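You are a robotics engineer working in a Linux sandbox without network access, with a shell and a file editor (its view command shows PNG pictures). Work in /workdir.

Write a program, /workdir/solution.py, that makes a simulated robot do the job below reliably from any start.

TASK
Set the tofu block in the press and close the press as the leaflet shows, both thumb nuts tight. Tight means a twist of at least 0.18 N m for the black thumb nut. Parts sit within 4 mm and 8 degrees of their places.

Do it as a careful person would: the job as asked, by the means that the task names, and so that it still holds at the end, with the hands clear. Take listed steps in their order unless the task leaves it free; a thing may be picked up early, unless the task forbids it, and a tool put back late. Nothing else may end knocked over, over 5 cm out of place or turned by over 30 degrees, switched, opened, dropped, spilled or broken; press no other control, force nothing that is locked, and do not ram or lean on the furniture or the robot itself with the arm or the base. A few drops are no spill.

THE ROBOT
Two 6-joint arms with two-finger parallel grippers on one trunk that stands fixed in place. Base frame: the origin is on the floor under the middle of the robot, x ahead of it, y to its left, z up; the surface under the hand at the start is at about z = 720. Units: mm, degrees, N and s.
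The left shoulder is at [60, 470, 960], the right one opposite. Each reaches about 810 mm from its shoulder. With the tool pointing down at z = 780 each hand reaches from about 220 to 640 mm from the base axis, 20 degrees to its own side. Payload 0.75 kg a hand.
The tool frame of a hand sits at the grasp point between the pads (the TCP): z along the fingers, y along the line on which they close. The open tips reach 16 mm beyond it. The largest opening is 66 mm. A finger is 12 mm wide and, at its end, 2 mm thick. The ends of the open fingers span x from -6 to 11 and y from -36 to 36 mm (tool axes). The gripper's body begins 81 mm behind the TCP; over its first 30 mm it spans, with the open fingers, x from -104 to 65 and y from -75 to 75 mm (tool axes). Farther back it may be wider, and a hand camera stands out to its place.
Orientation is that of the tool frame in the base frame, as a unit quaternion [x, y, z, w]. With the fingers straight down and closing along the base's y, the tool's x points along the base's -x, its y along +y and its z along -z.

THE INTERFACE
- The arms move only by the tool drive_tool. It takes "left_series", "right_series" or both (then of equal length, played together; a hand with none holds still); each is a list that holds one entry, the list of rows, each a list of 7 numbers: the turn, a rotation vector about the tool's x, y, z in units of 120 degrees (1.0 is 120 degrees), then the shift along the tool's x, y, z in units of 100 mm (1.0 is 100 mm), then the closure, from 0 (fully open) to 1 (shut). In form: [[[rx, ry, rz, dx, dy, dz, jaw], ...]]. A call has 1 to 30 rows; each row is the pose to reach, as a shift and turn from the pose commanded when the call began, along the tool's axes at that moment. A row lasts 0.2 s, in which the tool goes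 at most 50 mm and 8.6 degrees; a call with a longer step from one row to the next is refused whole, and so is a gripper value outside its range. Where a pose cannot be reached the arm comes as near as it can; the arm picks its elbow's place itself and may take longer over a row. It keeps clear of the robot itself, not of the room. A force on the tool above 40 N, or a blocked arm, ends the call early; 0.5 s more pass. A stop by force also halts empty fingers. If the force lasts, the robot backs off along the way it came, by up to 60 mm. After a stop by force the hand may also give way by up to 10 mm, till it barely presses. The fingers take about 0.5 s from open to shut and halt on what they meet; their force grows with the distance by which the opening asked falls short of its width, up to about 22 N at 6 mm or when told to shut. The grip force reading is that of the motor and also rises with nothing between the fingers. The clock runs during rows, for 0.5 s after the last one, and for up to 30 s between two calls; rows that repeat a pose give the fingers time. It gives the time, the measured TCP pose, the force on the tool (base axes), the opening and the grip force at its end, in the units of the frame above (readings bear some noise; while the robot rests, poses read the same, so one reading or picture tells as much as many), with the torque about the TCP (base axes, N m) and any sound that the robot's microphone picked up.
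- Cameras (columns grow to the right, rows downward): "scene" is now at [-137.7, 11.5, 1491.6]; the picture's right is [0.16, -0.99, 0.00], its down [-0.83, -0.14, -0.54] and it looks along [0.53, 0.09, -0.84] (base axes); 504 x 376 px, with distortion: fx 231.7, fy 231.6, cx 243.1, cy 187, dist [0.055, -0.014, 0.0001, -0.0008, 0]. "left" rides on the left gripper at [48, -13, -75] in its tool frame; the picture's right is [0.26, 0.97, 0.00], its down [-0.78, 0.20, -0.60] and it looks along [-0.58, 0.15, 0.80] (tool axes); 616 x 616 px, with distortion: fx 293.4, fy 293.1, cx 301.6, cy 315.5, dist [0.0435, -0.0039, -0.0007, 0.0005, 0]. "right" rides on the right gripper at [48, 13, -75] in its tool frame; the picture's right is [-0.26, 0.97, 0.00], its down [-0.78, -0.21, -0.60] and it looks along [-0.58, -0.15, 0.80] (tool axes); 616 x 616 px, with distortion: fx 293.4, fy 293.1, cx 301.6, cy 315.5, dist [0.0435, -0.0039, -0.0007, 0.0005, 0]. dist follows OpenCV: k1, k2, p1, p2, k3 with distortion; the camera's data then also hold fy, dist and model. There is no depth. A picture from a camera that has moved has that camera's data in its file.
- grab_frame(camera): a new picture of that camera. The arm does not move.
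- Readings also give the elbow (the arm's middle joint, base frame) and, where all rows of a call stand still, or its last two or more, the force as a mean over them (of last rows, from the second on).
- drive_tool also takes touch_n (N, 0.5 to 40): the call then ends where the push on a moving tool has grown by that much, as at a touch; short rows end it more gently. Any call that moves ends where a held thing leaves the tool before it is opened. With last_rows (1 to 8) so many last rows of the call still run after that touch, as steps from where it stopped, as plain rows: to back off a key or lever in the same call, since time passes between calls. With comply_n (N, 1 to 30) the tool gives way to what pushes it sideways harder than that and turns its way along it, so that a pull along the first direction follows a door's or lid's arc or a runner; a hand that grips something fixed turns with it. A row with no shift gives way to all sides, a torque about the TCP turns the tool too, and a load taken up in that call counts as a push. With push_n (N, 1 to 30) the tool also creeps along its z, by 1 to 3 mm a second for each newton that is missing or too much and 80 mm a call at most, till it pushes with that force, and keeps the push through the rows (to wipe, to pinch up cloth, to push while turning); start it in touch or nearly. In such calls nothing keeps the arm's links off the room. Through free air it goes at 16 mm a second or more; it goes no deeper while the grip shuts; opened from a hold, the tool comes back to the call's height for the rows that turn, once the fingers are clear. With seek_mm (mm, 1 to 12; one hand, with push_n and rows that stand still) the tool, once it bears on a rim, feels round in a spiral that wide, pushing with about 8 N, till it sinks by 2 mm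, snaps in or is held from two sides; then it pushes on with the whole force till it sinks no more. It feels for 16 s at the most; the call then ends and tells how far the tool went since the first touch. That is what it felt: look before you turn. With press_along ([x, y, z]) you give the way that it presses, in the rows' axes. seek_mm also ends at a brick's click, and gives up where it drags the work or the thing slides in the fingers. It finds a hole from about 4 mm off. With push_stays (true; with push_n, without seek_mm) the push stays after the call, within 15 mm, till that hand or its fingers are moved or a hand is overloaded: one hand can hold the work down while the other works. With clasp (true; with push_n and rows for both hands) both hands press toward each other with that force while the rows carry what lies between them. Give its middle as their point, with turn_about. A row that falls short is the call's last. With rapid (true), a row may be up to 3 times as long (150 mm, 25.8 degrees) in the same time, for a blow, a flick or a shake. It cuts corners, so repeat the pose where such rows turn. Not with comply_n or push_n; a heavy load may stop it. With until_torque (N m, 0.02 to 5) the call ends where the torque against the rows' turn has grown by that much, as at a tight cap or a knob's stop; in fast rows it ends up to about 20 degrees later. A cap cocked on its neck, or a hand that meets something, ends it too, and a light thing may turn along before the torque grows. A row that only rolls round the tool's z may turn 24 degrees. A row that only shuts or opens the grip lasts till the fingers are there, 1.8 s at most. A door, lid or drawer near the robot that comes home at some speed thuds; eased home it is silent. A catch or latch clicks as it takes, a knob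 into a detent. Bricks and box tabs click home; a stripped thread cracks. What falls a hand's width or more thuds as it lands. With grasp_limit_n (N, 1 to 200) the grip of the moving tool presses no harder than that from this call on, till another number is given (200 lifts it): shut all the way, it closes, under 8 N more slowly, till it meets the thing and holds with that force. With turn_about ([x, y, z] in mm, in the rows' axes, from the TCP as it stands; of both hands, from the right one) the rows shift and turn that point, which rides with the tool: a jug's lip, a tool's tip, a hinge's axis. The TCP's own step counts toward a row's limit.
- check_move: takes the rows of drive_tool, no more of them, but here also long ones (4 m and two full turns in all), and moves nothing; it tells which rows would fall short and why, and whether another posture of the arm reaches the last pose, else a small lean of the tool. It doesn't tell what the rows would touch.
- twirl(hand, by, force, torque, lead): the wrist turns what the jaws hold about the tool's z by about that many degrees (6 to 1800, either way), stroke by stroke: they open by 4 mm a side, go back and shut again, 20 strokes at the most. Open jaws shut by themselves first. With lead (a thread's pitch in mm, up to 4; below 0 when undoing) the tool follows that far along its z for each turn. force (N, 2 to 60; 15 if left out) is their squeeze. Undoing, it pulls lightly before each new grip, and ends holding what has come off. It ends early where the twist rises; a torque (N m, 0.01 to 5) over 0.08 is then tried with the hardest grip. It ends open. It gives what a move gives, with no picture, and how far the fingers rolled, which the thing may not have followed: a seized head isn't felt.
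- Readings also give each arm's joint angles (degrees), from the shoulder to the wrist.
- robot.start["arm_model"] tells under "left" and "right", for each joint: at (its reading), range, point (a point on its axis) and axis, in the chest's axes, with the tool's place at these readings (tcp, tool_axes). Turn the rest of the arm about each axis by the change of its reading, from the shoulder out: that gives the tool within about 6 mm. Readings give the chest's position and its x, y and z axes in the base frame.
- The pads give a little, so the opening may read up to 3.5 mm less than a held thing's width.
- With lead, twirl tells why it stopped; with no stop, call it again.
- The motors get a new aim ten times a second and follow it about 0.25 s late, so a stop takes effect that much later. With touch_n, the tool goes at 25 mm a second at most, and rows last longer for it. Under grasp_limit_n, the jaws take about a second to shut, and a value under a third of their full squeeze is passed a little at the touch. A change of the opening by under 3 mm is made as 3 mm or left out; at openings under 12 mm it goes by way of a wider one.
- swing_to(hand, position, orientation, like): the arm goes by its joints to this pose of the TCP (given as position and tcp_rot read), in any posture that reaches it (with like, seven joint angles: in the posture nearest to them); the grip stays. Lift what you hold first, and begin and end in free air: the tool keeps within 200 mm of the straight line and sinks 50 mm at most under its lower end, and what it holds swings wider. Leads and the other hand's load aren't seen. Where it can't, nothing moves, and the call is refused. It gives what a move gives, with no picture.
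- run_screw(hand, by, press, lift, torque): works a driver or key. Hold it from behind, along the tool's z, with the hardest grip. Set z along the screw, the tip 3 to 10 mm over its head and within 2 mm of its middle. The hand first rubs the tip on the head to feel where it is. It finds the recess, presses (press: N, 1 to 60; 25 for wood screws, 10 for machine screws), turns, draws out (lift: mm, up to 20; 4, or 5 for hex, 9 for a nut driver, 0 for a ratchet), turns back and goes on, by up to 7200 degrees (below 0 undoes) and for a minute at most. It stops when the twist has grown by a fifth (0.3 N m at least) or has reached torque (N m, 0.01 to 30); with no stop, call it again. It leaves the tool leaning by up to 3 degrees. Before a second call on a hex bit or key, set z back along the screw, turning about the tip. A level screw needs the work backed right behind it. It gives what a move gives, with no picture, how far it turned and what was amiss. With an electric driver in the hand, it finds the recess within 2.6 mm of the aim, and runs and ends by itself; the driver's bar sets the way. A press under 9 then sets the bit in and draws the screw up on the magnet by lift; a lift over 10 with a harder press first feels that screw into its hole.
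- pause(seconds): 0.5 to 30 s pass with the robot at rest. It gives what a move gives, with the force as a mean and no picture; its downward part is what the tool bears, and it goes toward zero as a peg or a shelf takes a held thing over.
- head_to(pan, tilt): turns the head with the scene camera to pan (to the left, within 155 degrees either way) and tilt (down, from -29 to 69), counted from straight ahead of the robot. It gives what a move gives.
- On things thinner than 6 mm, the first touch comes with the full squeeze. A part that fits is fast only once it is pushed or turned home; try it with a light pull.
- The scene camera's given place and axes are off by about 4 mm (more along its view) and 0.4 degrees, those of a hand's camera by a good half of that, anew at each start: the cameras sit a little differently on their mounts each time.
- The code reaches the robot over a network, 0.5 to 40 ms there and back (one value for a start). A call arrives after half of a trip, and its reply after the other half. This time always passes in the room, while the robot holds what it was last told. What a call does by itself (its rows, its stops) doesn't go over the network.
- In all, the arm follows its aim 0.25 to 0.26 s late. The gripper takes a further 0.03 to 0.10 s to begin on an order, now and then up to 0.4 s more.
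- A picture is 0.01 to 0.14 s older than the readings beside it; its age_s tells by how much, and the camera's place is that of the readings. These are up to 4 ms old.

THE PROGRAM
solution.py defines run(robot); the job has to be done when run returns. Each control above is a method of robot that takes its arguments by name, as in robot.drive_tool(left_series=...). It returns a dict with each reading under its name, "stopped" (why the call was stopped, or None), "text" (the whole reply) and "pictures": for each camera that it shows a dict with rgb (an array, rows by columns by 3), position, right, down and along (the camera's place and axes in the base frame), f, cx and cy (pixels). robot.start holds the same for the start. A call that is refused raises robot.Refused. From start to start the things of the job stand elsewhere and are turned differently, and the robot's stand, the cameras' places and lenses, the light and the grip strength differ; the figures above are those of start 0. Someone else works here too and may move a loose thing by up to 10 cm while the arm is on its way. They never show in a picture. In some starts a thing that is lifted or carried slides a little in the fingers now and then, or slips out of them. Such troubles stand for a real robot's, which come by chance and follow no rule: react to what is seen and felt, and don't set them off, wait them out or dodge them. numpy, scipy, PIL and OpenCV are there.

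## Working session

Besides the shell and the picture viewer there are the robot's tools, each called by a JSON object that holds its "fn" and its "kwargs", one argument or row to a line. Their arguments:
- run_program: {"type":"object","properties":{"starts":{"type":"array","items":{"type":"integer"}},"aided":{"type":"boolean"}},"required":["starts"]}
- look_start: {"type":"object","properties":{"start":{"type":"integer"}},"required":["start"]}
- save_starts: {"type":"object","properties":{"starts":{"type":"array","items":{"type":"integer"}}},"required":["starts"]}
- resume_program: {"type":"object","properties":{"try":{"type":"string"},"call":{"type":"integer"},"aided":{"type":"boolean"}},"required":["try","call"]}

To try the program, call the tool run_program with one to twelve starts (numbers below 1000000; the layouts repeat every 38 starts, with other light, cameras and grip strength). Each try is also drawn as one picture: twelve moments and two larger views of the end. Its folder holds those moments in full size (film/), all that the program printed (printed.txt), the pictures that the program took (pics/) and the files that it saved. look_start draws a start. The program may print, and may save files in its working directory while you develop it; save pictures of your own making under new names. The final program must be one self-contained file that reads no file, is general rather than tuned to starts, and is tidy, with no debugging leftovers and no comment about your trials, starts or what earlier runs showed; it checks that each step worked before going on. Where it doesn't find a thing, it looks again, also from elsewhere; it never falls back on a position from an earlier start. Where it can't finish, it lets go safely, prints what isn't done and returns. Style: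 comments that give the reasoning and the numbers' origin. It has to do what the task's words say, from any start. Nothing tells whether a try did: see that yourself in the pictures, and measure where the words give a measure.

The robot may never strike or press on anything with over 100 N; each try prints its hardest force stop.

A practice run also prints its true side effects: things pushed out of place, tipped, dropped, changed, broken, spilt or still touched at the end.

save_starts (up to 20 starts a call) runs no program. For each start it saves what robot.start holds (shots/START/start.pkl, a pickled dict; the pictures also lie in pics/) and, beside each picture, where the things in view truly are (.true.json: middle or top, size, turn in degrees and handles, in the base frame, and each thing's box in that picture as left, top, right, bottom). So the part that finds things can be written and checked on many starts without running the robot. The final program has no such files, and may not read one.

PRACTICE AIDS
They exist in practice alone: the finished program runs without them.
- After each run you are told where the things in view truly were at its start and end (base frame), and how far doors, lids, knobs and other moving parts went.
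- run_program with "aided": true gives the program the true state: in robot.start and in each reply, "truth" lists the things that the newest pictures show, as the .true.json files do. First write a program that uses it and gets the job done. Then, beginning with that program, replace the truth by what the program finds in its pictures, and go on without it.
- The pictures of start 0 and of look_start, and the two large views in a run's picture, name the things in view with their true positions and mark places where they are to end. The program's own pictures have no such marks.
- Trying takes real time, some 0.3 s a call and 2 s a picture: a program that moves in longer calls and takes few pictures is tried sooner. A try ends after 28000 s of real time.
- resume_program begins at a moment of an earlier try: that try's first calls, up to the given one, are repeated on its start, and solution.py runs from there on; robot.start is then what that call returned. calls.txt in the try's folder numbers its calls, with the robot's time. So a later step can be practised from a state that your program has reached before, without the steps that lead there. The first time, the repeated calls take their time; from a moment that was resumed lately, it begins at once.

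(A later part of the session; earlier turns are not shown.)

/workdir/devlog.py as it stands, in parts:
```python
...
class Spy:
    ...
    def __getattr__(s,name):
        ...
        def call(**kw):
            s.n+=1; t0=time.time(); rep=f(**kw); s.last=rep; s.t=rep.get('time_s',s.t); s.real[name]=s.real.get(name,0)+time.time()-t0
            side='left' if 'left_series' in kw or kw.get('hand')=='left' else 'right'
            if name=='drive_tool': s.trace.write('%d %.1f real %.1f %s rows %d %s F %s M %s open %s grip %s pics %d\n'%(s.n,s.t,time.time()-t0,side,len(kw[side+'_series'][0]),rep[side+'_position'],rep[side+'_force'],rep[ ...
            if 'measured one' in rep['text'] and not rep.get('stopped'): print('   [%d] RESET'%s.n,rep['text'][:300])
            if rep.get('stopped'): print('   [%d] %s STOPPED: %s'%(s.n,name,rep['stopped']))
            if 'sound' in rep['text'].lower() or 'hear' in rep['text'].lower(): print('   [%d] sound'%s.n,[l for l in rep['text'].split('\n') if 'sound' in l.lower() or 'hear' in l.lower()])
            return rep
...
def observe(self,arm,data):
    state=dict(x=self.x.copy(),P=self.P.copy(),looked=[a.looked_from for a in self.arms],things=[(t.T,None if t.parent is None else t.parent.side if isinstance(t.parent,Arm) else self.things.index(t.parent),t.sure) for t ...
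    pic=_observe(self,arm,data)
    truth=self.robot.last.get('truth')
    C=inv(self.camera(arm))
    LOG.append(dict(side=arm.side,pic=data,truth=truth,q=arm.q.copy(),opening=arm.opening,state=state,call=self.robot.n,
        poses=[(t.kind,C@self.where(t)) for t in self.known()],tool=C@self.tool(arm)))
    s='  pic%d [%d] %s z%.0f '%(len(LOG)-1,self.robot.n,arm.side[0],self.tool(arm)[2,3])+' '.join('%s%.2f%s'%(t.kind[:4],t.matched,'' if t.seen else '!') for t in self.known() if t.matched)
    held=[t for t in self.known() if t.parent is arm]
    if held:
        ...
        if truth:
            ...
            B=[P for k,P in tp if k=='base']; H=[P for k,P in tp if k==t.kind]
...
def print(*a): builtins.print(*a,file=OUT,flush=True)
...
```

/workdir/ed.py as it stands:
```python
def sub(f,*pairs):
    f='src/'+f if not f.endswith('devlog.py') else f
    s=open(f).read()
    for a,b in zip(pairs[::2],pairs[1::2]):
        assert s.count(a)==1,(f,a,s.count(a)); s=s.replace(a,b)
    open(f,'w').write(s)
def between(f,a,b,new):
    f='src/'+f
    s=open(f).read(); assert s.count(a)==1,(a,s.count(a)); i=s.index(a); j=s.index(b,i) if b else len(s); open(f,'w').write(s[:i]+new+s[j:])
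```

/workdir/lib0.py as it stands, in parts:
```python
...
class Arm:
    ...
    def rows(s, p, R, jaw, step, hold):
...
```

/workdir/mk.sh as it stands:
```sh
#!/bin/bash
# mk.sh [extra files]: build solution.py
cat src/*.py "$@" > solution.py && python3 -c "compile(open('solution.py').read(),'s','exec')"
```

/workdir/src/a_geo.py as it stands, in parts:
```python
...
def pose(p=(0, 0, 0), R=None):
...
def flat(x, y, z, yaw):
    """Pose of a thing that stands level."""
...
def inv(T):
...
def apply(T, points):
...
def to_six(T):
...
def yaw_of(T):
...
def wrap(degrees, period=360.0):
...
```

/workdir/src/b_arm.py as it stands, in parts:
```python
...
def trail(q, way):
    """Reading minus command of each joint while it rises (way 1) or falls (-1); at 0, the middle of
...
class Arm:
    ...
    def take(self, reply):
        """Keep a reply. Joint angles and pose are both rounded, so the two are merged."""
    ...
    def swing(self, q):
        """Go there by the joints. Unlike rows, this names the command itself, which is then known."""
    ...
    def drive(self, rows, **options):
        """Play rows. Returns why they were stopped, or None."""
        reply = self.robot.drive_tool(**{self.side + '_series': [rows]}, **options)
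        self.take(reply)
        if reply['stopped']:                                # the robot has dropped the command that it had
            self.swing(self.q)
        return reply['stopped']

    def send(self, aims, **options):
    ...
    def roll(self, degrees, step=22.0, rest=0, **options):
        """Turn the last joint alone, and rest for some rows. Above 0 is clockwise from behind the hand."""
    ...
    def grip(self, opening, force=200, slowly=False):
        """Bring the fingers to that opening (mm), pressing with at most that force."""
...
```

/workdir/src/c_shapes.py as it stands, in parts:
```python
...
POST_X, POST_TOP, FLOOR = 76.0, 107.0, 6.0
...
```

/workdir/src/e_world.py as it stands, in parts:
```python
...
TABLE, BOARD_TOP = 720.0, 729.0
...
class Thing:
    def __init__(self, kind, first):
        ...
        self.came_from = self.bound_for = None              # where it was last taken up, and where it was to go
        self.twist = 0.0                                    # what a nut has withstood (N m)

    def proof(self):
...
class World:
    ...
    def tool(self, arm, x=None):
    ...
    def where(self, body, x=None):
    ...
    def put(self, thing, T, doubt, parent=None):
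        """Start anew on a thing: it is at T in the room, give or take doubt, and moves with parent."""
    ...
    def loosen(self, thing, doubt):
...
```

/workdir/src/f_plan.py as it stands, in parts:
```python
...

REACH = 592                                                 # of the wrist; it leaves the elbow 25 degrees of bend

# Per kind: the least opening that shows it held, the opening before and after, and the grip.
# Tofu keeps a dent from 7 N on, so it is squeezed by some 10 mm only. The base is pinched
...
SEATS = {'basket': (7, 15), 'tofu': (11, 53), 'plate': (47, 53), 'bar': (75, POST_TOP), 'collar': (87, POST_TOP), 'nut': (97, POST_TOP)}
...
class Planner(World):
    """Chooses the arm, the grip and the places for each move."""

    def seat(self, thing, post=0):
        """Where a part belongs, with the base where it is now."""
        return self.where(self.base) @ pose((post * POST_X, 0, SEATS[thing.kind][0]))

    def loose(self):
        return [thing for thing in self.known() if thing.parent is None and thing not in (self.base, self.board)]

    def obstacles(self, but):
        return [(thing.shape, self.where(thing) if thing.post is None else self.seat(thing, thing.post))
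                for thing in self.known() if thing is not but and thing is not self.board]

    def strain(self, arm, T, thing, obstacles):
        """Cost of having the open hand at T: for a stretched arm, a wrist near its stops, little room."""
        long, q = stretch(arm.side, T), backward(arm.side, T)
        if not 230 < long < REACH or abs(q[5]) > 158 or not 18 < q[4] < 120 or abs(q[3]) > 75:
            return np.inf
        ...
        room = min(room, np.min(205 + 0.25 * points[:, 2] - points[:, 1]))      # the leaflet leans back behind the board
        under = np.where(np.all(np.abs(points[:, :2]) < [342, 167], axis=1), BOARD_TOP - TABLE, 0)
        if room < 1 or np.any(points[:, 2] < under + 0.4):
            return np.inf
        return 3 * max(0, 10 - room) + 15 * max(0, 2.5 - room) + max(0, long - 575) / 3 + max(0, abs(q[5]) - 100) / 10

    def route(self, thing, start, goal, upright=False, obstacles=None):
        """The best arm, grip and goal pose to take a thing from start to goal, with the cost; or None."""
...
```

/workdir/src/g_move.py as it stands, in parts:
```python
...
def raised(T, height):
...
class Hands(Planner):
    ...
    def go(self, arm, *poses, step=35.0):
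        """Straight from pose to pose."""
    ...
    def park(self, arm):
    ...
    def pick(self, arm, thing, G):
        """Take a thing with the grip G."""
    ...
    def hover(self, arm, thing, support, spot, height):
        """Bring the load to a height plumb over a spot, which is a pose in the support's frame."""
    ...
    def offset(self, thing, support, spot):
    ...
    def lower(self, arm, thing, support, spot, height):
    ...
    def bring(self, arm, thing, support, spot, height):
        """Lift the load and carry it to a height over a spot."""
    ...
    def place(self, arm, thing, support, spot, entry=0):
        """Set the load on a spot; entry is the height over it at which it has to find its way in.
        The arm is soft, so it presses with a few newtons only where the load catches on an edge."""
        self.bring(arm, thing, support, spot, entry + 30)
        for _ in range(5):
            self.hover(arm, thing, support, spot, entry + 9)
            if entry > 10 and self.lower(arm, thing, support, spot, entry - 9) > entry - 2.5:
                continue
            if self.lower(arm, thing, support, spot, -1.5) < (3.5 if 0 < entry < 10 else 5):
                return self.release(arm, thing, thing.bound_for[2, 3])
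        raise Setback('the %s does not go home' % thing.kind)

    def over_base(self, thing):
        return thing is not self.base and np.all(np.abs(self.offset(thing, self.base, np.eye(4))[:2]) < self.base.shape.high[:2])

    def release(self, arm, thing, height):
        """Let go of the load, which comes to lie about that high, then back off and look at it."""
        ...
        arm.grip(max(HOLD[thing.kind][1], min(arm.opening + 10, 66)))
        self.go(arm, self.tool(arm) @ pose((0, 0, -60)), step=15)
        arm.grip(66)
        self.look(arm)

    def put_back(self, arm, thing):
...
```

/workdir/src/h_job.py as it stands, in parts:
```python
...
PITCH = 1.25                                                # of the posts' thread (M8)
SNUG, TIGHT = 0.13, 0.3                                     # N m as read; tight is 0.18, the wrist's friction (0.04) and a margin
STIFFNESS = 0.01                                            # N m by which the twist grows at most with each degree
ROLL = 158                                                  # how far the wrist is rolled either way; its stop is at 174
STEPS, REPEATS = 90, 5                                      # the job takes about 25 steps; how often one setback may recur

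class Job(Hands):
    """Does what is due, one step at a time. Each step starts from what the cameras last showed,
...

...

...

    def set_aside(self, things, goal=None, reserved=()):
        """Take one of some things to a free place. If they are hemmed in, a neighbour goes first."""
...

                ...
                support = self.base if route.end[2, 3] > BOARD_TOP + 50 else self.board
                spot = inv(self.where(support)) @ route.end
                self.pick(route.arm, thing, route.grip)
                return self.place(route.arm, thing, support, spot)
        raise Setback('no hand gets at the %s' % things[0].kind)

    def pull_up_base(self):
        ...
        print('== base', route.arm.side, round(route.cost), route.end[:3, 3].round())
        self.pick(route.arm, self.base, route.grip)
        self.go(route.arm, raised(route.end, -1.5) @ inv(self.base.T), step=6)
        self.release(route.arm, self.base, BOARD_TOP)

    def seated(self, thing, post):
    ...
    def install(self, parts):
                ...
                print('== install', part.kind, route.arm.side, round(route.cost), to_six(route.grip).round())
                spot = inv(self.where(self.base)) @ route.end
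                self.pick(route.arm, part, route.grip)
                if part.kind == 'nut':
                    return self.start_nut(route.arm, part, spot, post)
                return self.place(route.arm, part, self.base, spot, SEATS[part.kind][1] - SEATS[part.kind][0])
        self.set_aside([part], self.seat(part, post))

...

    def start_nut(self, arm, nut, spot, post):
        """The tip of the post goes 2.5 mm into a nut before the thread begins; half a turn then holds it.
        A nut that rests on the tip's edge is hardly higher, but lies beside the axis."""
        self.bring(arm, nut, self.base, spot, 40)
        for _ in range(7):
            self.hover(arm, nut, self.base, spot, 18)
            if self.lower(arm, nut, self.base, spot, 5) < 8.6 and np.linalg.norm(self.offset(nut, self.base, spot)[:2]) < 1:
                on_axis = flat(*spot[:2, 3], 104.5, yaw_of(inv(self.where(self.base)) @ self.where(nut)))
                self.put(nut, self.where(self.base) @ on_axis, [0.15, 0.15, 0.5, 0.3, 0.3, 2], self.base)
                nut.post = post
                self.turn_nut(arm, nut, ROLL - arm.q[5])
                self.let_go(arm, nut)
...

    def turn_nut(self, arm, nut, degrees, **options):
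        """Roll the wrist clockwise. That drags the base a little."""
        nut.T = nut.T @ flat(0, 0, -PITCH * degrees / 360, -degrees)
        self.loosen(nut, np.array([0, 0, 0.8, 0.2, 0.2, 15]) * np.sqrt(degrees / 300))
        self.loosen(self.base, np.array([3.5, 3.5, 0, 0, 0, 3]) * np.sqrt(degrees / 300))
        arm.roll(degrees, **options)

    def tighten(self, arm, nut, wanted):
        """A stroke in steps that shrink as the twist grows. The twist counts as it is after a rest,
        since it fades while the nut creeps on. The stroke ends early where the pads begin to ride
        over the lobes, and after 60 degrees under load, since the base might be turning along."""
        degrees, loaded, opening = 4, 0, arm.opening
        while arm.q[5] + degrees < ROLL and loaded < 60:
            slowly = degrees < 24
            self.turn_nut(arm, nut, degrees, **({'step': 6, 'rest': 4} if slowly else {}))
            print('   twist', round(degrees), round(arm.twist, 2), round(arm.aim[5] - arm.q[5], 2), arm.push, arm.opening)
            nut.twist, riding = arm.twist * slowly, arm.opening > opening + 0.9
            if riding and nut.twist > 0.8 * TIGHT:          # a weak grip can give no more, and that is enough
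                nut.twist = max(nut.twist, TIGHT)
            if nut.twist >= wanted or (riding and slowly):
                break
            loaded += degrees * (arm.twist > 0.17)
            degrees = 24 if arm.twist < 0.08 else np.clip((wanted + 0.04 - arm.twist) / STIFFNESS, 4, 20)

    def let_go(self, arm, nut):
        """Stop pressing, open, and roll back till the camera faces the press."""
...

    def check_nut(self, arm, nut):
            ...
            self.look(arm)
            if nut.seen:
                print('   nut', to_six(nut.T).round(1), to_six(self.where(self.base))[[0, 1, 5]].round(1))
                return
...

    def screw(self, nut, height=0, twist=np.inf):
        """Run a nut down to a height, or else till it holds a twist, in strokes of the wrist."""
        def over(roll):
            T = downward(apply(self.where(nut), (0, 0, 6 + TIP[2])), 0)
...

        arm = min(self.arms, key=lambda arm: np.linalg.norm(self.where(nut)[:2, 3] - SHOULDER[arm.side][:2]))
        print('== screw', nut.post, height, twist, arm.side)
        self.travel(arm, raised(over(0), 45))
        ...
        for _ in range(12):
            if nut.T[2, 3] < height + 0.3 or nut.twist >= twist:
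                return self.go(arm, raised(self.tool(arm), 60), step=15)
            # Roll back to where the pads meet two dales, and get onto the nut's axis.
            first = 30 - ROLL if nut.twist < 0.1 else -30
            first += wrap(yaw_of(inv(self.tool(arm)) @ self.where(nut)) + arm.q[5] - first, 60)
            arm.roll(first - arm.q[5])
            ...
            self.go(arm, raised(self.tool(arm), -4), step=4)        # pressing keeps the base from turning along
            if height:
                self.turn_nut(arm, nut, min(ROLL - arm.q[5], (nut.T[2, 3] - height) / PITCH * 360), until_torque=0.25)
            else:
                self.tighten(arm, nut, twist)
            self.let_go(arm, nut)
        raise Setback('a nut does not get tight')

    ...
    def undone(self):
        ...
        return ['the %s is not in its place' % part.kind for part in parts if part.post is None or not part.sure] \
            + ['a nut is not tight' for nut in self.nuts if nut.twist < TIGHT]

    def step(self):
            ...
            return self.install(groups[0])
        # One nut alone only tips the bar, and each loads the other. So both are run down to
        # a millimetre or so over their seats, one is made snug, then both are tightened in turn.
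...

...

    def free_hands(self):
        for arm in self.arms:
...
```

```bash
cd /workdir; grep -n "RESET\|fell short\|out of reach" -r runs/028_start11/ --include=*.txt | cut -c1-420 | head -8; echo; cut -c1-400 runs/030_start11/printed.txt | head -12; cat exp13.py; sed -n 1,12p runs/028_start3/out.txt >/dev/null; awk '/^== screw/{s=1} s' runs/028_start3/out.txt | cut -c1-150 | sed -n 40,110p
```

```text
{'stopped': None, 'time_s': 7.7, 'left_position': [272.9, 99.1, 812.4], 'left_tcp_rot': [0.706, 0.708, 0.0, -0.001], 'left_force': [0.1, 0.0, 0.6], 'left_moment': [0.08, 0.05, 0.03], 'left_opening': 65.9, 'left_grip_force': 0.0, 'left_joint angles': [60.1, 27.8, 0.0, 100.4, 0.0, 52.0, -29.7], 'left_elbow': [156.0, 303.1, 1198.1], "left joints allow a turn about the tool's z of": [140.0, -200.0], '
time_s: 7.7
left_position: [272.9, 99.1, 812.4]
left_tcp_rot: [0.706, 0.708, 0.0, -0.001]
left_force: [0.1, 0.0, 0.6]
left_moment: [0.08, 0.05, 0.03]
left_opening: 65.9
left_grip_force: 0.0
left_joint angles: [60.1, 27.8, 0.0, 100.4, 0.0, 52.0, -29.7]
left_elbow: [156.0, 303.1, 1198.1]
right_position: [300.8, -428.8, 998.9]
righ

def run(robot):
    arms=[Arm(robot,'left'),Arm(robot,'right')]
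    for a in arms: a.swing(backward(a.side,parked(a.side)))
    arm=arms[0]
    arm.swing(backward('left',downward((330,400,930),-90)))
    arm.swing(backward('left',downward((300,100,900),-90)))
    def mv(*ps):
        o=inv(forward('left',arm.aim))
        rows=[[*(s[3:]/120).tolist(),*(s[:3]/100).tolist(),0] for s in [to_six(o@downward(p,-90)) for p in ps]]
        rep=robot.drive_tool(left_series=[rows]); arm.take(rep); arm.aim=backward('left',downward(ps[-1],-90))
        print({k:v for k,v in rep.items() if k not in('text','pictures','truth') and not k.startswith('right')}); print(rep['text'][:330]); print()
    mv((290,100,870),(280,100,840),(270,100,815))
    mv((250,100,815),(235,100,815),(220,100,815),(205,100,815),(190,100,815))
    mv((220,100,815),(250,100,815),(270,100,815))
    mv((270,100,850))
   nut [ 75.9   0.2 100.8  -0.1  -0.1   6.3] [444.3  28.1  91.4]
   off [ 0.4 -0.1 -0.6] 30.4
  pic104 [368] l z851 base0.99 boar0.65 bar0.90 plat0.87 bask0.94 nut0.89
   nut [75.9  0.2 99.8 -0.1  0.  66.4] [444.1  28.1  91.5]
   off [ 0.   0.4 -1.3] 30.4
  pic105 [376] l z847 base0.99 boar0.62 bar0.92 plat0.84 bask0.94 nut0.90
   nut [ 75.9   0.2  98.7  -0.1   0.1 126.2] [443.9  28.2  91.7]
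-- call 377 t 582.8
== screw 1 0 0.13 left
  pic106 [380] l z895 base0.99 boar0.74 bar0.99 plat0.75 bask0.95 nut0.81
   nut [ 76.   -0.1  98.8  -0.1   0.2 126.2] [444.1  28.4  91.5]
   sink [1.85 0.73] 2.2
   sink [ 2.17 -1.92] 1.5
   sink [1.21 0.16] 1.1
   off [-0.9 -2.  -1.9] 30.4
   twist 4 0.05 0.17 10.0 30.4
   twist 24 0.07 0.5 14.4 30.4
   twist 24 0.05 0.57 14.4 30.4
   twist 24 0.05 0.59 13.6 30.4
   twist 24 0.04 0.42 14.9 30.4
   twist 24 0.05 0.64 10.8 30.4
   twist 24 0.02 0.69 6.0 30.4
   twist 24 0.0 0.62 10.6 30.4
   twist 24 0.09 0.59 9.0 30.4
   twist 8 0.04 0.35 7.8 30.4
   twist 24 0.08 0.61 5.7 30.4
   twist 24 0.04 0.8 6.2 30.4
   twist 24 0.04 0.49 4.8 30.4
   twist 24 0.03 0.78 5.4 30.4
  pic107 [405] l z847 base0.99 boar0.61! bar0.94 plat0.86 bask0.96 nut0.90
   nut [  76.1   -0.1   97.8   -0.    -0.2 -173.2] [446.   28.3  92.7]
   off [ 0.5  0.2 -1.6] 30.4
   twist 4 0.03 0.25 13.3 30.4
   twist 24 0.05 0.69 7.5 30.0
   twist 24 0.07 0.49 6.7 30.0
   twist 24 0.05 0.67 4.8 30.0
   twist 24 0.04 0.48 4.3 30.0
   twist 24 0.03 0.78 5.1 30.0
   twist 24 0.03 0.76 5.6 30.0
   twist 24 0.06 0.57 10.5 30.0
   twist 24 0.05 0.56 5.5 30.0
   twist 24 0.01 0.56 5.1 30.0
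   twist 24 0.05 0.62 9.3 30.0
   twist 24 0.02 0.76 7.5 30.0
   twist 24 0.03 0.58 6.4 30.0
  pic108 [425] l z846 base0.99 boar0.63 bar0.94 plat0.92 bask0.92 nut0.87
   nut [  75.8    0.1   96.6   -0.    -0.1 -103.3] [444.1  27.6  91.7]
   off [-0.4  0.1 -1.9] 30.4
   twist 4 0.02 0.41 9.3 30.0
   twist 24 0.06 0.68 9.0 30.0
   twist 24 0.07 0.81 13.2 30.0
   twist 24 0.04 0.65 14.6 30.0
   twist 24 0.03 0.71 12.5 30.0
   twist 24 0.04 0.79 10.0 30.0
   twist 24 0.05 0.51 9.6 30.0
   twist 24 0.07 0.35 14.1 30.0
   twist 24 0.06 0.42 6.1 30.0
   twist 24 0.06 0.74 9.3 30.0
   twist 24 0.07 0.84 5.5 30.0
   twist 24 0.3 1.84 4.4 32.7
   twist 4 0.22 1.39 2.8 32.7
  pic109 [445] l z844 base0.13! boar0.64 bar0.89! plat0.05! nut0.90 coll1.00
   nut [75.7 -0.  96.2  0.   0.3  1.5] [443.4  20.8  93.6]
-- call 446 t 662.9
== screw -1 0 0.3 right
  pic110 [450] r z891 base0.12! boar0.80 bar0.12! nut0.07!
  pic111 [451] r z891 base0.11! boar0.82 bar0.12! nut0.09!
== SETBACK the nut is not where it was
-- call 456 t 677.5
== search base
  pic112 [459] l z913 base0.15! boar0.71 bar0.12! plat0.16! nut0.73 nut0.13! coll0.18!
```

```bash
cd /workdir; grep -o "'[^']*out of reach[^']*': *\"\?[^}]*" runs/030_start11/printed.txt | cut -c1-400; grep -i "out of reach" runs/030_start11/printed.txt | cut -c1-100 | head; python3 - <<'E'
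import re
t=open('/workdir/runs/030_start11/printed.txt').read()
for l in t.split('\n'):
    if l.startswith("{'stopped'"): print(l[330:900]); print()
E
```

```text
'left hand out of reach, approached as far as the arm can': "row 3 (row 3: the arm would meet the robot's body; short by 6.0 mm and 0.0 degrees)", "left joints allow a turn about the tool's z of": [0.0, 0.0], 'chest position': [0.2, -0.1, 960.0], 'chest axes': [[1.0, 0.0, 0.0], [0.0, 1.0, 0.0], [0.0, 0.0, 1.0]], 'head pan, tilt': [17.4, 62.0]
{'stopped': None, 'time_s': 8.8, 'left_position': [227.5, 105.7, 798.1], 'left_tcp_rot': [0.706, 0.7
left hand out of reach, approached as
, "left joints allow a turn about the tool's z of": [140.0, -200.0], 'chest position': [0.2, -0.1, 960.0], 'chest axes': [[1.0, 0.0, 0.0], [0.0, 1.0, 0.0], [0.0, 0.0, 1.0]], 'head pan, tilt': [17.4, 62.0]}

201.0], 'left hand out of reach, approached as far as the arm can': "row 3 (row 3: the arm would meet the robot's body; short by 6.0 mm and 0.0 degrees)", "left joints allow a turn about the tool's z of": [0.0, 0.0], 'chest position': [0.2, -0.1, 960.0], 'chest axes': [[1.0, 0.0, 0.0], [0.0, 1.0, 0.0], [0.0, 0.0, 1.0]], 'head pan, tilt': [17.4, 62.0]}

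190.9], "left joints allow a turn about the tool's z of": [140.0, -210.0], 'chest position': [0.2, -0.1, 960.0], 'chest axes': [[1.0, 0.0, 0.0], [0.0, 1.0, 0.0], [0.0, 0.0, 1.0]], 'head pan, tilt': [17.4, 62.0]}

1195.1], "left joints allow a turn about the tool's z of": [140.0, -210.0], 'chest position': [0.2, -0.1, 960.0], 'chest axes': [[1.0, 0.0, 0.0], [0.0, 1.0, 0.0], [0.0, 0.0, 1.0]], 'head pan, tilt': [17.4, 62.0]}
```

```bash
cd /workdir; cat > /tmp/e1.py <<'E'
from ed import *
sub('b_arm.py',
'''        """Play rows. Returns why they were stopped, or None."""
        reply = self.robot.drive_tool(**{self.side + '_series': [rows]}, **options)
        self.take(reply)
        if reply['stopped']:                                # the robot has dropped the command that it had
            self.swing(self.q)
        return reply['stopped']
''',
'''        """Play rows. Returns why they were cut short, or None."""
        reply = self.robot.drive_tool(**{self.side + '_series': [rows]}, **options)
        self.take(reply)
        stop = reply['stopped'] or next(('asked beyond its reach' for key in reply if 'out of reach' in key), None)
        if stop:
            self.settle()
        return stop

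    def settle(self):
        """After a stop the robot has dropped its command, so name one that keeps the arm where it is."""
        self.aim, self.held = self.q - trail(self.q, 0), np.zeros(6, bool)
        with suppress(self.robot.Refused):
            self.swing(self.q)
''')
sub('e_world.py',
'''        self.twist = 0.0                                    # what a nut has withstood (N m)
''','''        self.twists = []                                    # what a nut has withstood, step by step (N m)
''')
sub('f_plan.py',
'''    """Chooses the arm, the grip and the places for each move."""

    def seat(self, thing, post=0):
        """Where a part belongs, with the base where it is now."""
        return self.where(self.base) @ pose((post * POST_X, 0, SEATS[thing.kind][0]))
''','''    """Chooses the arm, the grip and the places for each move."""

    failures = ()                                           # arm and tool pose at each end of the moves that went wrong

    def seat(self, thing, post=0):
        """Where a part belongs, with the base, and the basket within its play, where they are now."""
        T = self.where(self.base)
        if thing in (self.tofu, self.plate) and self.basket.parent is self.base:
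            T = T @ flat(*np.clip(self.basket.T[:2, 3], -1.1, 1.1), 0, np.clip(wrap(yaw_of(self.basket.T), 180), -1.5, 1.5))
        return T @ pose((post * POST_X, 0, SEATS[thing.kind][0]))
''',
'''        """Cost of having the open hand at T: for a stretched arm, a wrist near its stops, little room."""
''','''        """Cost of having the open hand at T: for a stretched arm, a wrist near its stops, little
        room, and for having failed there before."""
''',
'''        under = np.where(''','''        passed = np.r_[apply(T, hand.cloud), apply(T, hand.cloud - [0, 0, 80])]
        room = min(room, passed[passed[:, 2] < DECK[1], 0].min(initial=np.inf) - DECK[0])
        under = np.where(''',
'''        return 3 * max(0, 10 - room) + 15 * max(0, 2.5 - room) + max(0, long - 575) / 3 + max(0, abs(q[5]) - 100) / 10
''','''        failed = sum(other is arm and np.all(np.abs(to_six(inv(T) @ U)) < [25, 25, 25, 9, 9, 9]) for other, U in self.failures)
        return 3 * max(0, 10 - room) + 15 * max(0, 2.5 - room) + max(0, long - 575) / 3 + max(0, abs(q[5]) - 100) / 10 + 5 * failed
''',
'''REACH = 592                                                 # of the wrist; it leaves the elbow 25 degrees of bend
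''','''REACH = 592                                                 # of the wrist; it leaves the elbow 25 degrees of bend
DECK = (190, 875)                                           # x and z of the corner of the robot's body that the hands keep out of
''')
sub('g_move.py',
'''        The arm is soft, so it presses with a few newtons only where the load catches on an edge."""
        self.bring(arm, thing, support, spot, entry + 30)
        for _ in range(5):
            self.hover(arm, thing, support, spot, entry + 9)
            if entry > 10 and self.lower(arm, thing, support, spot, entry - 9) > entry - 2.5:
                continue
            if self.lower(arm, thing, support, spot, -1.5) < (3.5 if 0 < entry < 10 else 5):
                return self.release(arm, thing, thing.bound_for[2, 3])
''','''        The arm is soft, so it presses with a few newtons only where the load catches on an edge.
        Pictures tell least about the place along the press, so further tries are spread that way."""
        self.bring(arm, thing, support, spot, entry + 30)
        way = 0
        for shift in (0, 0.7, -1.5, 1.5, -3, 3):
            aim = pose((way * shift, 0, 0)) @ spot
            self.hover(arm, thing, support, aim, entry + 9)
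            if entry > 10 and self.lower(arm, thing, support, aim, entry - 9) > entry - 2.5:
                continue
            if self.lower(arm, thing, support, aim, -1.5) < (3.5 if 0 < entry < 10 else 5):
                return self.release(arm, thing, thing.bound_for[2, 3])
            way = way or -np.sign(self.offset(thing, support, pose(spot[:3, 3]))[0])
''')
sub('h_job.py',
'''SNUG, TIGHT = 0.13, 0.3                                     # N m as read; tight is 0.18, the wrist's friction (0.04) and a margin
STIFFNESS = 0.01                                            # N m by which the twist grows at most with each degree
''','''BEARING = 97.7                                              # height of both nuts' undersides as they begin to press a level bar
''',
'''class Job(Hands):''','''def tight(nut):
    """Tight is 0.18 N m. A reading holds up to 0.06 of the wrist's own friction, and 0.02 of noise."""
    return max(nut.twists, default=0) >= 0.33 or sum(twist >= 0.25 for twist in nut.twists[-8:]) >= 4


class Job(Hands):''',
'''                spot = inv(self.where(support)) @ route.end
                self.pick(route.arm, thing, route.grip)
                return self.place(route.arm, thing, support, spot)
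''','''                return self.carry(thing, route, support, self.place)
''',
'''    def set_aside(self,''','''    def carry(self, thing, route, support, finish):
        """Take a thing up and finish with it at the route's end. A failure counts against that route."""
        before, spot = self.failures, inv(self.where(support)) @ route.end
        self.failures += tuple((route.arm, T @ route.grip) for T in (self.where(thing), route.end))
        self.pick(route.arm, thing, route.grip)
        finish(route.arm, thing, support, spot)
        self.failures = before

    def set_aside(self,''',
'''        self.pick(route.arm, self.base, route.grip)
        self.go(route.arm, raised(route.end, -1.5) @ inv(self.base.T), step=6)
        self.release(route.arm, self.base, BOARD_TOP)
''','''        self.carry(self.base, route, self.board, self.drag)
''',
'''                spot = inv(self.where(self.base)) @ route.end
                self.pick(route.arm, part, route.grip)
                if part.kind == 'nut':
                    return self.start_nut(route.arm, part, spot, post)
                return self.place(route.arm, part, self.base, spot, SEATS[part.kind][1] - SEATS[part.kind][0])
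''','''                seat, entry = SEATS[part.kind]
                return self.carry(part, route, self.base, self.start_nut if part.kind == 'nut' else partial(self.place, entry=entry - seat))
''',
'''    def start_nut(self, arm, nut, spot, post):''','''    def start_nut(self, arm, nut, base, spot):''',
'''        self.bring(arm, nut, self.base, spot, 40)
        for _ in range(7):
            self.hover(arm, nut, self.base, spot, 18)
            if self.lower(arm, nut, self.base, spot, 5) < 8.6 and np.linalg.norm(self.offset(nut, self.base, spot)[:2]) < 1:
                on_axis = flat(*spot[:2, 3], 104.5, yaw_of(inv(self.where(self.base)) @ self.where(nut)))
                self.put(nut, self.where(self.base) @ on_axis, [0.15, 0.15, 0.5, 0.3, 0.3, 2], self.base)
                nut.post = post
''','''        self.bring(arm, nut, base, spot, 40)
        for _ in range(7):
            self.hover(arm, nut, base, spot, 18)
            if self.lower(arm, nut, base, spot, 5) < 8.6 and np.linalg.norm(self.offset(nut, base, spot)[:2]) < 1:
                on_axis = flat(*spot[:2, 3], 104.5, yaw_of(inv(self.where(base)) @ self.where(nut)))
                self.put(nut, self.where(base) @ on_axis, [0.15, 0.15, 0.5, 0.3, 0.3, 2], base)
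                nut.post, nut.twists = int(np.sign(spot[0, 3])), []
''')
sub('g_move.py',
'''    def over_base(self, thing):''','''    def drag(self, arm, thing, support, spot):
        """Slide the load to a spot without lifting it."""
        self.go(arm, raised(self.where(support) @ spot, -1.5) @ inv(thing.T), step=6)
        self.release(arm, thing, BOARD_TOP)

    def over_base(self, thing):''')
between('h_job.py','    def turn_nut(self','    def let_go(self','''    def turn_nut(self, arm, nut, degrees, **options):
        """Roll the wrist clockwise. That drags the base a little, and under load may turn it about the nut."""
        start = arm.q[5]
        try:
            arm.roll(degrees, **options)
        finally:
            degrees = max(arm.q[5] - start, 0)
            nut.T = nut.T @ flat(0, 0, -PITCH * degrees / 360, -degrees)
            self.loosen(nut, np.array([0, 0, 0.8, 0.2, 0.2, 15]) * np.sqrt(degrees / 300))
            self.loosen(self.base, np.array([3.5, 3.5, 0, 0, 0, 3]) * np.sqrt(degrees / 300))
        along = np.array([0, -np.radians(nut.post * POST_X), 0, 0, 0, 1]) * min(0.6 * degrees, 7) * (arm.twist > 0.15)
        self.P[self.base.slot, self.base.slot] += np.outer(along, along)

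    def tighten(self, arm, nut):
        """A stroke in short steps, with the twist read at rest after each. It ends early where the
        pads begin to ride over the lobes, and after 36 degrees under load, since the base may be turning along."""
        degrees, loaded, opening = 4, 0, arm.opening
        while arm.q[5] + degrees < ROLL and loaded < 36 and abs(arm.opening - opening) < 0.9 and not tight(nut):
            self.turn_nut(arm, nut, degrees, step=6, rest=3)
            print('   twist', round(degrees), round(arm.twist, 2), round(arm.aim[5] - arm.q[5], 2), arm.push, arm.opening)
            nut.twists.append(arm.twist)
            loaded += degrees * (arm.twist > 0.17)
            degrees = 12 if arm.twist < 0.12 else 6

''')
sub('h_job.py',
'''            if nut.seen:
                print(''','''            if nut.seen and self.base.seen:
                print(''',
'''    def screw(self, nut, height=0, twist=np.inf):
        """Run a nut down to a height, or else till it holds a twist, in strokes of the wrist."""
''','''    def screw(self, nut, height, home):
        """Run a nut down to a height in fast strokes of the wrist, and if asked on till it is tight."""
''',
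'''height, twist, arm.side)''','''round(height, 1), home, arm.side)''',
'''            if nut.T[2, 3] < height + 0.3 or nut.twist >= twist:
''','''            free = 0 if nut.twists else (nut.T[2, 3] - height) / PITCH * 360
            if tight(nut) if home else free < 90:
''',
'''            first = 30 - ROLL if nut.twist < 0.1 else -30
''','''            first = 30 - ROLL if max(nut.twists[-3:], default=0) < 0.15 else -60
''',
'''            if height:
                self.turn_nut(arm, nut, min(ROLL - arm.q[5], (nut.T[2, 3] - height) / PITCH * 360), until_torque=0.25)
            else:
                self.tighten(arm, nut, twist)
''','''            try:
                if free > 24:
                    self.turn_nut(arm, nut, min(ROLL - arm.q[5], free), until_torque=0.25)
            except Setback:                                 # it bears sooner than it should
                nut.twists.append(0)
            if home and not nut.twists[len(earlier):]:
                self.tighten(arm, nut)
''',
'''nut.twist < TIGHT]''','''not tight(nut)]''')
between('h_job.py','        # One nut alone only tips the bar','    def free_hands(self)','''        # One nut alone only tips the bar, which bears once the two heights add up to those of a level
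        # one. So the first is run down to its height, the second tightened, and then the first.
        low, high = sorted(self.nuts, key=lambda nut: nut.T[2, 3])
        if low.T[2, 3] > BEARING + 0.5 and not low.twists:
            return self.screw(low, BEARING, home=False)
        for nut, other in ((high, low), (low, high)):
            if not tight(nut):
                return self.screw(nut, 2 * BEARING + 0.9 - other.T[2, 3], home=True)
        return False

''')
sub('h_job.py','''                self.go(arm, self.tool(arm) @ pose((0, 0, -60)), step=15)
            arm.grip(66)
''','''                self.go(arm, self.tool(arm) @ pose((0, 0, -60)), step=15)
            arm.settle()
            arm.grip(66)
''',
'''            try:
                if free > 24:
                    self.turn_nut(arm, nut, min(ROLL - arm.q[5], free), until_torque=0.25)
            except Setback:                                 # it bears sooner than it should
                nut.twists.append(0)
            if home and not nut.twists[len(earlier):]:
                self.tighten(arm, nut)
''','''            try:
                if free > 24:
                    self.turn_nut(arm, nut, min(ROLL - arm.q[5], free), until_torque=0.25)
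                if home:
                    self.tighten(arm, nut)
            except Setback:                                 # it bears sooner than it should: no more fast strokes
                nut.twists.append(0)
''')
E
python3 /tmp/e1.py; sed -n '/def screw/,/^def run/p' src/h_job.py
```

```text
    def screw(self, nut, height, home):
        """Run a nut down to a height in fast strokes of the wrist, and if asked on till it is tight."""
        def over(roll):
            T = downward(apply(self.where(nut), (0, 0, 6 + TIP[2])), 0)
            return T @ flat(0, 0, 0, roll - self.joints(arm, T)[5])

        arm = min(self.arms, key=lambda arm: np.linalg.norm(self.where(nut)[:2, 3] - SHOULDER[arm.side][:2]))
        print('== screw', nut.post, round(height, 1), home, arm.side)
        self.travel(arm, raised(over(0), 45))
        arm.grip(HOLD['nut'][1])
        self.check_nut(arm, nut)
        for _ in range(12):
            free = 0 if nut.twists else (nut.T[2, 3] - height) / PITCH * 360
            if tight(nut) if home else free < 90:
                return self.go(arm, raised(self.tool(arm), 60), step=15)
            # Roll back to where the pads meet two dales, and get onto the nut's axis.
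            first = 30 - ROLL if max(nut.twists[-3:], default=0) < 0.15 else -60
            first += wrap(yaw_of(inv(self.tool(arm)) @ self.where(nut)) + arm.q[5] - first, 60)
            arm.roll(first - arm.q[5])
            for _ in range(3):
                off = apply(inv(self.tool(arm)) @ self.where(nut), (0, 0, 6)) - TIP * [0, 0, 1]
                if np.linalg.norm(off[:2]) < 1.1 and abs(off[2]) < 3:
                    break
                self.sink(arm, over(first))
            arm.grip(0)
            print('   off', off.round(1), arm.opening)
            if abs(arm.opening - 30.5) > 2.2:
                raise Setback('the fingers have missed the nut')
            self.go(arm, raised(self.tool(arm), -4), step=4)        # pressing keeps the base from turning along
            try:
                if free > 24:
                    self.turn_nut(arm, nut, min(ROLL - arm.q[5], free), until_torque=0.25)
                if home:
                    self.tighten(arm, nut)
            except Setback:                                 # it bears sooner than it should: no more fast strokes
                nut.twists.append(0)
            self.let_go(arm, nut)
        raise Setback('a nut does not get tight')

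    # -- the order of things

    def undone(self):
        parts = [self.basket, self.tofu, self.plate, self.bar, *self.collars, *self.nuts]
        return ['the %s is not in its place' % part.kind for part in parts if part.post is None or not part.sure] \
            + ['a nut is not tight' for nut in self.nuts if not tight(nut)]

    def step(self):
        """Do the next thing. Returns False when none is left."""
        if not self.surveyed:
            return self.survey()
        for thing in self.things:
            if not thing.sure:
                print('== search', thing.kind)
                return self.search(thing)
        groups = [group for group in ([self.basket], [self.tofu], [self.plate], [self.bar], self.collars, self.nuts)
                  if any(part.post is None for part in group)]
        if not self.workable(self.where(self.base), REACH - 2 if groups else REACH + 20):
            return self.pull_up_base()
        if groups:
            return self.install(groups[0])
        # One nut alone only tips the bar, which bears once the two heights add up to those of a level
        # one. So the first is run down to its height, the second tightened, and then the first.
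        low, high = sorted(self.nuts, key=lambda nut: nut.T[2, 3])
        if low.T[2, 3] > BEARING + 0.5 and not low.twists:
            return self.screw(low, BEARING, home=False)
        for nut, other in ((high, low), (low, high)):
            if not tight(nut):
                return self.screw(nut, 2 * BEARING + 0.9 - other.T[2, 3], home=True)
        return False

    def free_hands(self):
        for arm in self.arms:
            if self.load(arm):
                self.put_back(arm, self.load(arm))
            if arm.opening < 62:
                arm.grip(min(arm.opening + 22, 66))
            if self.tool(arm)[2, 3] < SAFE:
                self.go(arm, self.tool(arm) @ pose((0, 0, -60)), step=15)
            arm.settle()
            arm.grip(66)
        self.jostle()


def run(robot):
```

```bash
cd /workdir; cat > /tmp/e2.py <<'E'
from ed import *
sub('f_plan.py','sum(other is arm and np.all','sum(side == arm.side and np.all','for other, U in self.failures)','for side, U in self.failures)')
sub('h_job.py','tuple((route.arm, T @','tuple((route.arm.side, T @',
'''            free = 0 if nut.twists else (nut.T[2, 3] - height) / PITCH * 360
            if tight(nut) if home else free < 90:
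''','''            free, bears = (nut.T[2, 3] - height) / PITCH * 360, max(nut.twists[-3:], default=0) > BEARS
            if tight(nut) or (free < 90 and not home):
''',
'first = 30 - ROLL if max(nut.twists[-3:], default=0) < 0.15 else -60','first = -60 if bears else 30 - ROLL',
'''                if free > 24:
''','''                if free > 24 and not bears:
''',
'''                if home:
''','''                if home or bears:
''',
'''            except Setback:                                 # it bears sooner than it should: no more fast strokes
                nut.twists.append(0)
''','''            except Setback:                                 # it may bear sooner than it should: feel for that next
                nut.twists.append(1.1 * BEARS)
''',
'''        if low.T[2, 3] > BEARING + 0.5 and not low.twists:
            return self.screw(low, BEARING, home=False)
''','''        if low.T[2, 3] > LEVEL + 0.5 and not tight(low) and not tight(high):
            return self.screw(low, LEVEL, home=False)
''',
'''self.screw(nut, 2 * BEARING + 0.9 - other.T[2, 3], home=True)''','''self.screw(nut, np.inf if tight(other) else 2 * LEVEL + 0.9 - other.T[2, 3], home=True)''',
'''BEARING = 97.7                                              # height of both nuts' undersides as they begin to press a level bar
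''','''LEVEL = 97.7                                                # height of both nuts' undersides as they begin to press a level bar
BEARS = 0.13                                                # N m; a nut that runs free reads up to 0.1
''',
'''(arm.twist > 0.15)''','''(arm.twist > BEARS)''',
'''12 if arm.twist < 0.12 else 6''','''6 if arm.twist > BEARS else 12''',
'''    return max(nut.twists, default=0) >= 0.33 or sum(twist >= 0.25 for twist in nut.twists[-8:]) >= 4
''','''    last = np.array(nut.twists[-8:])
    return bool(nut.post and nut.T[2, 3] < LEVEL + 3 and (np.any(last >= 0.33) or np.sum(last >= 0.26) >= 4))
''')
sub('devlog.py',"            if 'measured one' in rep['text'] and not rep.get('stopped'):","            if any('out of reach' in k for k in rep): print('   [%d] STOPPED reach'%s.n,[v for k,v in rep.items() if 'out of reach' in k])\n            if 'measured one' in rep['text'] and not rep.get('stopped'):")
E
python3 /tmp/e2.py
cat > epi.py <<'E'

_step2=Job.step
def step(self):
    r=_step2(self)
    if r is False and not getattr(self,'epi',0):
        self.epi=1
        for a in self.arms: self.park(a)
        for _ in range(2): a.take(self.robot.pause(seconds=30))
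        print('== EPILOGUE')
        for nut in sorted(self.nuts,key=lambda n:-len(n.twists)):
            keep=nut.twists; nut.twists=[0.14]*3
            try: self.screw(nut,np.inf,True)
            except Setback as e: print('epi setback',e); self.free_hands()
            print('== epi',nut.post,np.round(keep[-6:],2),'->',np.round(nut.twists[3:],2))
            nut.twists=keep
    return r
Job.step=step
E
./mk.sh devlog.py epi.py; cat t11.py | head -40; cat t13.py | head -40
```

```text
from replay import *
def errs(w,tr):
    s=''
    for t in w.things:
        if t.T is None: s+=f' {t.kind}:MISSING'; continue
        T=w.where(t); P=min((P for k,P in tr if k==t.kind),key=lambda P:np.linalg.norm(P[:3,3]-T[:3,3]))
        s+=' %s(%.0f %.0f %.0f %.0f)'%(t.kind[:4],*(T[:3,3]-P[:3,3]),wrap(yaw_of(T)-yaw_of(P),t.period or 1e-3))
    return s
def go(n):
    out=[]
    log=pickle.load(open(f'runs/011_start{n}/log.pkl','rb'))[0]
    w=World(Fake(n)); tr=alltruth(log); t0=time.time()
    w.overview(log[0]['pic'])
    out.append(errs(w,tr))
    for a in w.arms:
        L=[l for l in log if l['side']==a.side]
        a.q=L[0]['q']; a.opening=L[0]['opening']; w.calibrate(a,L[0]['pic'])
        for i in range(5):
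            l=L[i]; a.q=l['q']; pic=w.observe(a,l['pic']); seen=[t.seen for t in w.things]; w.review(pic,a)
            out.append(f'{a.side[0]}{i} '+' '.join(('%s%.2f'%(t.kind[:4],t.last[0]) if getattr(t,'last',None) else '')+('' if s_ else '+' if t.seen else '!') for t,s_ in zip(w.things,seen) if t.seen or getattr(t,'last',None)))
            if len(sys.argv)>1: cv2.imwrite(f'v/{n}{a.side[0]}{i}.png',cv2.rotate(view(w,a,pic,1.5),cv2.ROTATE_180))
    return f'{n} {time.time()-t0:.0f}s '+'\n'.join(out if len(sys.argv)>1 else out[:0])+'\n   '+errs(w,tr)
    return f'{n} {time.time()-t0:.0f}s '+' '.join('%.2f'%getattr(t,'score',0) for t in w.things)+'\n   '+errs(w,tr)
if __name__=='__main__':
    from multiprocessing import Pool
    for r in Pool(2).map(go,[int(a) for a in sys.argv[1:]] or (0,3,6,9,11,13,15,30,33,36)): print(r)
exec(open("dev.py").read()); exec(open("replay.py").read().replace("from dev import *",""))
import json
class Dry(Job):
    def pick(s,arm,t,G): s.log+=' %s%s'%(t.kind[:4],arm.side[0].upper())+('/%.0f'%(180-tilt_of(G)) if tilt_of(G)<179 else ''); s.held=t
    def place(s,arm,t,support,spot,entry=0):
        s.put(t,s.where(support)@spot,[1]*6,None if support is s.board else support)
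        if not entry: s.log+='>%s'%s.where(t)[:3,3].round()
    def start_nut(s,arm,t,spot): s.place(arm,t,s.base,spot,1)
    def go(s,arm,T,**k): s.base.T=T@s.base.T; s.log+='>%s'%s.base.T[:2,3].round()
    def release(s,*a): pass
    def screw(s,*a): return False
def world(n):
    w=Dry(Fake(n)); tr=[]; w.surveyed=True; w.log=str(n)
    for f in glob.glob(f'shots/{n}/pics/*.true.json'):
        t=json.load(open(f)); tr.append(dict(truth=t if isinstance(t,list) else t['things']))
    for t,P in match(w,alltruth(tr)).items(): w.put(t,P,[1]*6); t.sure=True
    for t in w.things:
        if t.T is None: w.put(t,flat(575,-417,720,0),[1]*6); t.sure=True
    w.put(w.board,flat(*w.board.T[:2,3],720,-90),[1]*6)
    return w
import builtins
def print(*a): pass
def go(n):
    w=world(n); t0=time.time()
    try:
        for k in range(18):
            if w.step() is False: break
        else: w.log+=' LOOP'
    except Setback as e: w.log+=' FAIL '+str(e)
    return w.log+' %.0fs'%(time.time()-t0)
if __name__=='__main__':
    from multiprocessing import Pool
    for r in Pool(2).map(go,eval(sys.argv[1]),1): builtins.print(r)
```

```bash
cd /workdir; export OMP_NUM_THREADS=1 OPENBLAS_NUM_THREADS=1; python3 - <<'E'
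s=open('t13.py').read()
s=s.replace("def start_nut(s,arm,t,spot): s.place(arm,t,s.base,spot,1)","def start_nut(s,arm,t,b,spot): s.place(arm,t,s.base,spot,1)\n    def drag(s,arm,t,sup,spot): s.base.T=s.where(sup)@spot; s.log+='>%s'%s.base.T[:2,3].round()")
s=s.replace("def screw(s,*a): return False","def screw(s,*a,**k): return False")
open('t13.py','w').write(s)
s=open('t11.py').read()
s=s.replace("t.last[0]) if getattr(t,'last',None)","t.matched) if t.matched").replace("getattr(t,'last',None)","t.matched")
open('t11.py','w').write(s)
E
timeout 560 python3 t13.py "range(38)" 2>&1 | cut -c1-260
```

```text
0 baseL/18>[439.  28.] baskL tofuL platL barR/18 collR collR/30 nutR nutL 9s
1 platR/12>[ 335. -160.  729.] baseL/18>[399.  68.] baskL tofuL platR/18 barR/18 collR/12 collL/18 nutR>[287. -28. 729.] nutL nutR/24>[ 287. -292.  729.] LOOP 17s
2 collR>[ 287. -124.  729.] baseL/18>[439.  28.] baskL/6 tofuL platL/6 barR/18 collR collL/18 nutR>[299. -40. 729.] nutL nutR/18>[ 299. -292.  729.] LOOP 20s
3 platL/12>[519. 200. 729.] collL>[363. 176. 729.] baseL/19>[435.  28.] baskL/6 tofuL platL barR/18 collR collL nutR nutR/24>[435.  50. 816.] LOOP 10s
4 platL>[419. 346. 729.] collL>[311. 178. 729.] baseL/18>[415.  54.] baskL/18 tofuL platL barR/18 collR collL nutR/18>[415.  32. 816.] nutL LOOP 10s
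5 collL>[387. 176. 729.] baseL/19>[435.  28.] baskL tofuL platL/18 barR/18 collR collL/18 nutR nutR/18>[435.  28. 816.] nutL LOOP 7s
6 baseL/18>[439.  28.] baskL tofuL platL barR/18 collR/6 collL/12 nutR nutR>[323. -28. 729.] nutL LOOP 10s
7 collR>[ 359. -136.  729.] baseL/18>[439.  28.] baskL tofuL/12 platL barR/18 collR collR/30 nutR nutR/12>[275. -52. 729.] nutL LOOP 21s
8 platR/6>[ 435. -256.  729.] tofuL>[423. 224. 729.] baseL/19>[435.  28.] baskL tofuL platR/12 barR/18 collR collL/12 nutR/18>[435.  28. 816.] nutL LOOP 11s
9 platL>[459. 200. 729.] baseL/19>[435.  28.] baskL tofuL platL/6 barR/18 collR collR/30 nutR/18>[435.  28. 816.] nutL nutR/6>[ 459. -280.  729.] LOOP 8s
10 platL>[457. 296. 729.] baseL/18>[417. 100.] baskL tofuL platL barR/30 collR/18 collL/30 nutR/6>[325. -28. 729.] nutL nutR>[325. -28. 729.] LOOP 17s
11 nutR>[ 361. -136.  729.] nutL>[337. 296. 729.] baseL/18>[433.  28.] baskL tofuL platL barR/18 collR FAIL no hand gets at the collar 24s
12 platL>[419. 200. 729.] baseL/18>[439.  28.] baskL tofuL platL/6 barR/18 collR collL nutR>[275. -52. 729.] nutL nutR/24>[ 275. -244.  729.] LOOP 21s
13 baskL tofuL platL/18 barL/24 collR/18 collL/18 nutR>[309. -24. 729.] nutL nutR>[321. -12. 729.] nutL LOOP 3s
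14 nutL>[491. 332. 729.] baseL/18>[439.  28.] baskL tofuL platL/6 barR/18 collR collL/18 nutR nutL LOOP 21s
15 baskL tofuL platL barL/24 collL/6 FAIL no hand gets at the collar 2s
16 platL>[507. 212. 729.] collL/12>[579. 272. 729.] baseL/19>[427.  20.] baskL tofuL platL barR/6 collR collL nutR nutR/12>[427.  20. 816.] LOOP 12s
17 baseL/18>[439.  28.] baskL tofuL platL barR/18 collR/18 collL/6 nutR nutR>[323. -28. 729.] nutL LOOP 11s
18 collL>[407. 214. 729.] baseL/18>[415.  54.] baskL tofuL platL/6 barR/18 collR collL/12 nutR nutR>[299. -38. 729.] nutL LOOP 11s
19 platL>[431. 346. 729.] baseL/18>[415.  54.] baskL tofuL platL barR/18 collR collL nutR nutL LOOP 8s
20 collR>[ 359. -110.  729.] baseL/18>[415.  54.] baskL tofuL platL/24 barR/18 collR collL nutR FAIL no hand gets at the nut 9s
21 platL>[299. 188. 729.] baseL/18>[439.  28.] baskL tofuL platL barR/18 collR collR/30 nutR nutR/12>[275. -52. 729.] nutL LOOP 20s
22 platR/24>[ 361. -196.  729.] baseL/18>[433.  28.] baskL tofuL platR/12 barR/18 collR collL nutR nutL LOOP 16s
23 platR/8>[ 299. -208.  729.] collR>[ 287. -124.  729.] baseL/18>[439.  28.] baskL tofuL platR/18 barR/18 collR collL/6 nutR nutL/12>[287.  -4. 729.] LOOP 33s
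24 platL>[541. 188. 729.] baseL/18>[433.  28.] baskL/6 tofuL platL barR/18 collR collR/30 nutR nutL LOOP 15s
25 platL>[299. 164. 729.] nutR/12>[ 347. -148.  729.] baseL/18>[439.  28.] baskL tofuL/12 platL barR/18 collR/18 collL/18 nutR nutR/18>[275. -52. 729.] LOOP 31s
26 platL>[483. 272. 729.] collL>[411. 236. 729.] baseL/19>[411.  92.] baskL tofuL platL barR/30 collR/6 collL/18 nutR/30>[411.  70. 816.] nutL LOOP 14s
27 platR>[ 435. -256.  729.] baseL/19>[435.  28.] baskL/12 tofuL platR/12 barR/18 collR collL/6 nutR nutR/24>[435.  50. 816.] nutL LOOP 8s
28 platL>[433. 200. 729.] collR>[ 409. -136.  729.] baseL/18>[433.  28.] baskL tofuL platL/6 barR/18 collR collR/30 nutR nutR>[325. -28. 729.] LOOP 23s
29 platL>[515. 296. 729.] baseL/18>[439.  28.] baskL tofuL platL barR/18 collR collR/30 nutR nutR/12>[287. -40. 729.] nutL LOOP 21s
30 platL>[507. 296. 729.] nutR>[ 375. -148.  729.] baseL/19>[435.  28.] baskL tofuL platL barR/18 collR collR/30 nutR nutR/18>[435.  28. 816.] LOOP 10s
31 platL>[299. 164. 729.] baseL/18>[439.  28.] baskL tofuL platL barR/18 collR collR/30 nutR/18>[299.  56. 729.] nutL nutR/18>[275. -52. 729.] LOOP 22s
32 platL>[311. 188. 729.] baseL/18>[439.  28.] baskL tofuL platL barR/18 collR collR/30 nutR nutL/18>[287.  32. 729.] nutL LOOP 21s
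33 baseL/18>[439.  28.] baskL tofuL platL barR/18 collR collR/30 nutR nutL/24>[275.  44. 729.] nutL LOOP 12s
34 platL>[567. 200. 729.] baseL/19>[411.  60.] baskL tofuL platL barR/18 collR collR/12>[411.  38. 816.] collL nutR nutR/24>[411.  60. 816.] LOOP 19s
35 baskL>[479. 236. 729.] collL>[347. 164. 729.] baseL/18>[439.  28.] baskL tofuL platL barR/18 collR/18 collL nutR nutR>[299. -40. 729.] LOOP 32s
36 platL/6>[507. 246. 729.] collL>[411. 282. 729.] baseR/19>[435.  26.] baskL tofuL platL barR/18 collL/24 collL nutR nutR/24>[435.  48. 816.] LOOP 14s
37 baseL/18>[413.  54.] baskL tofuL platL/6 barR/18 collR collL/12 FAIL no hand gets at the nut 7s
```

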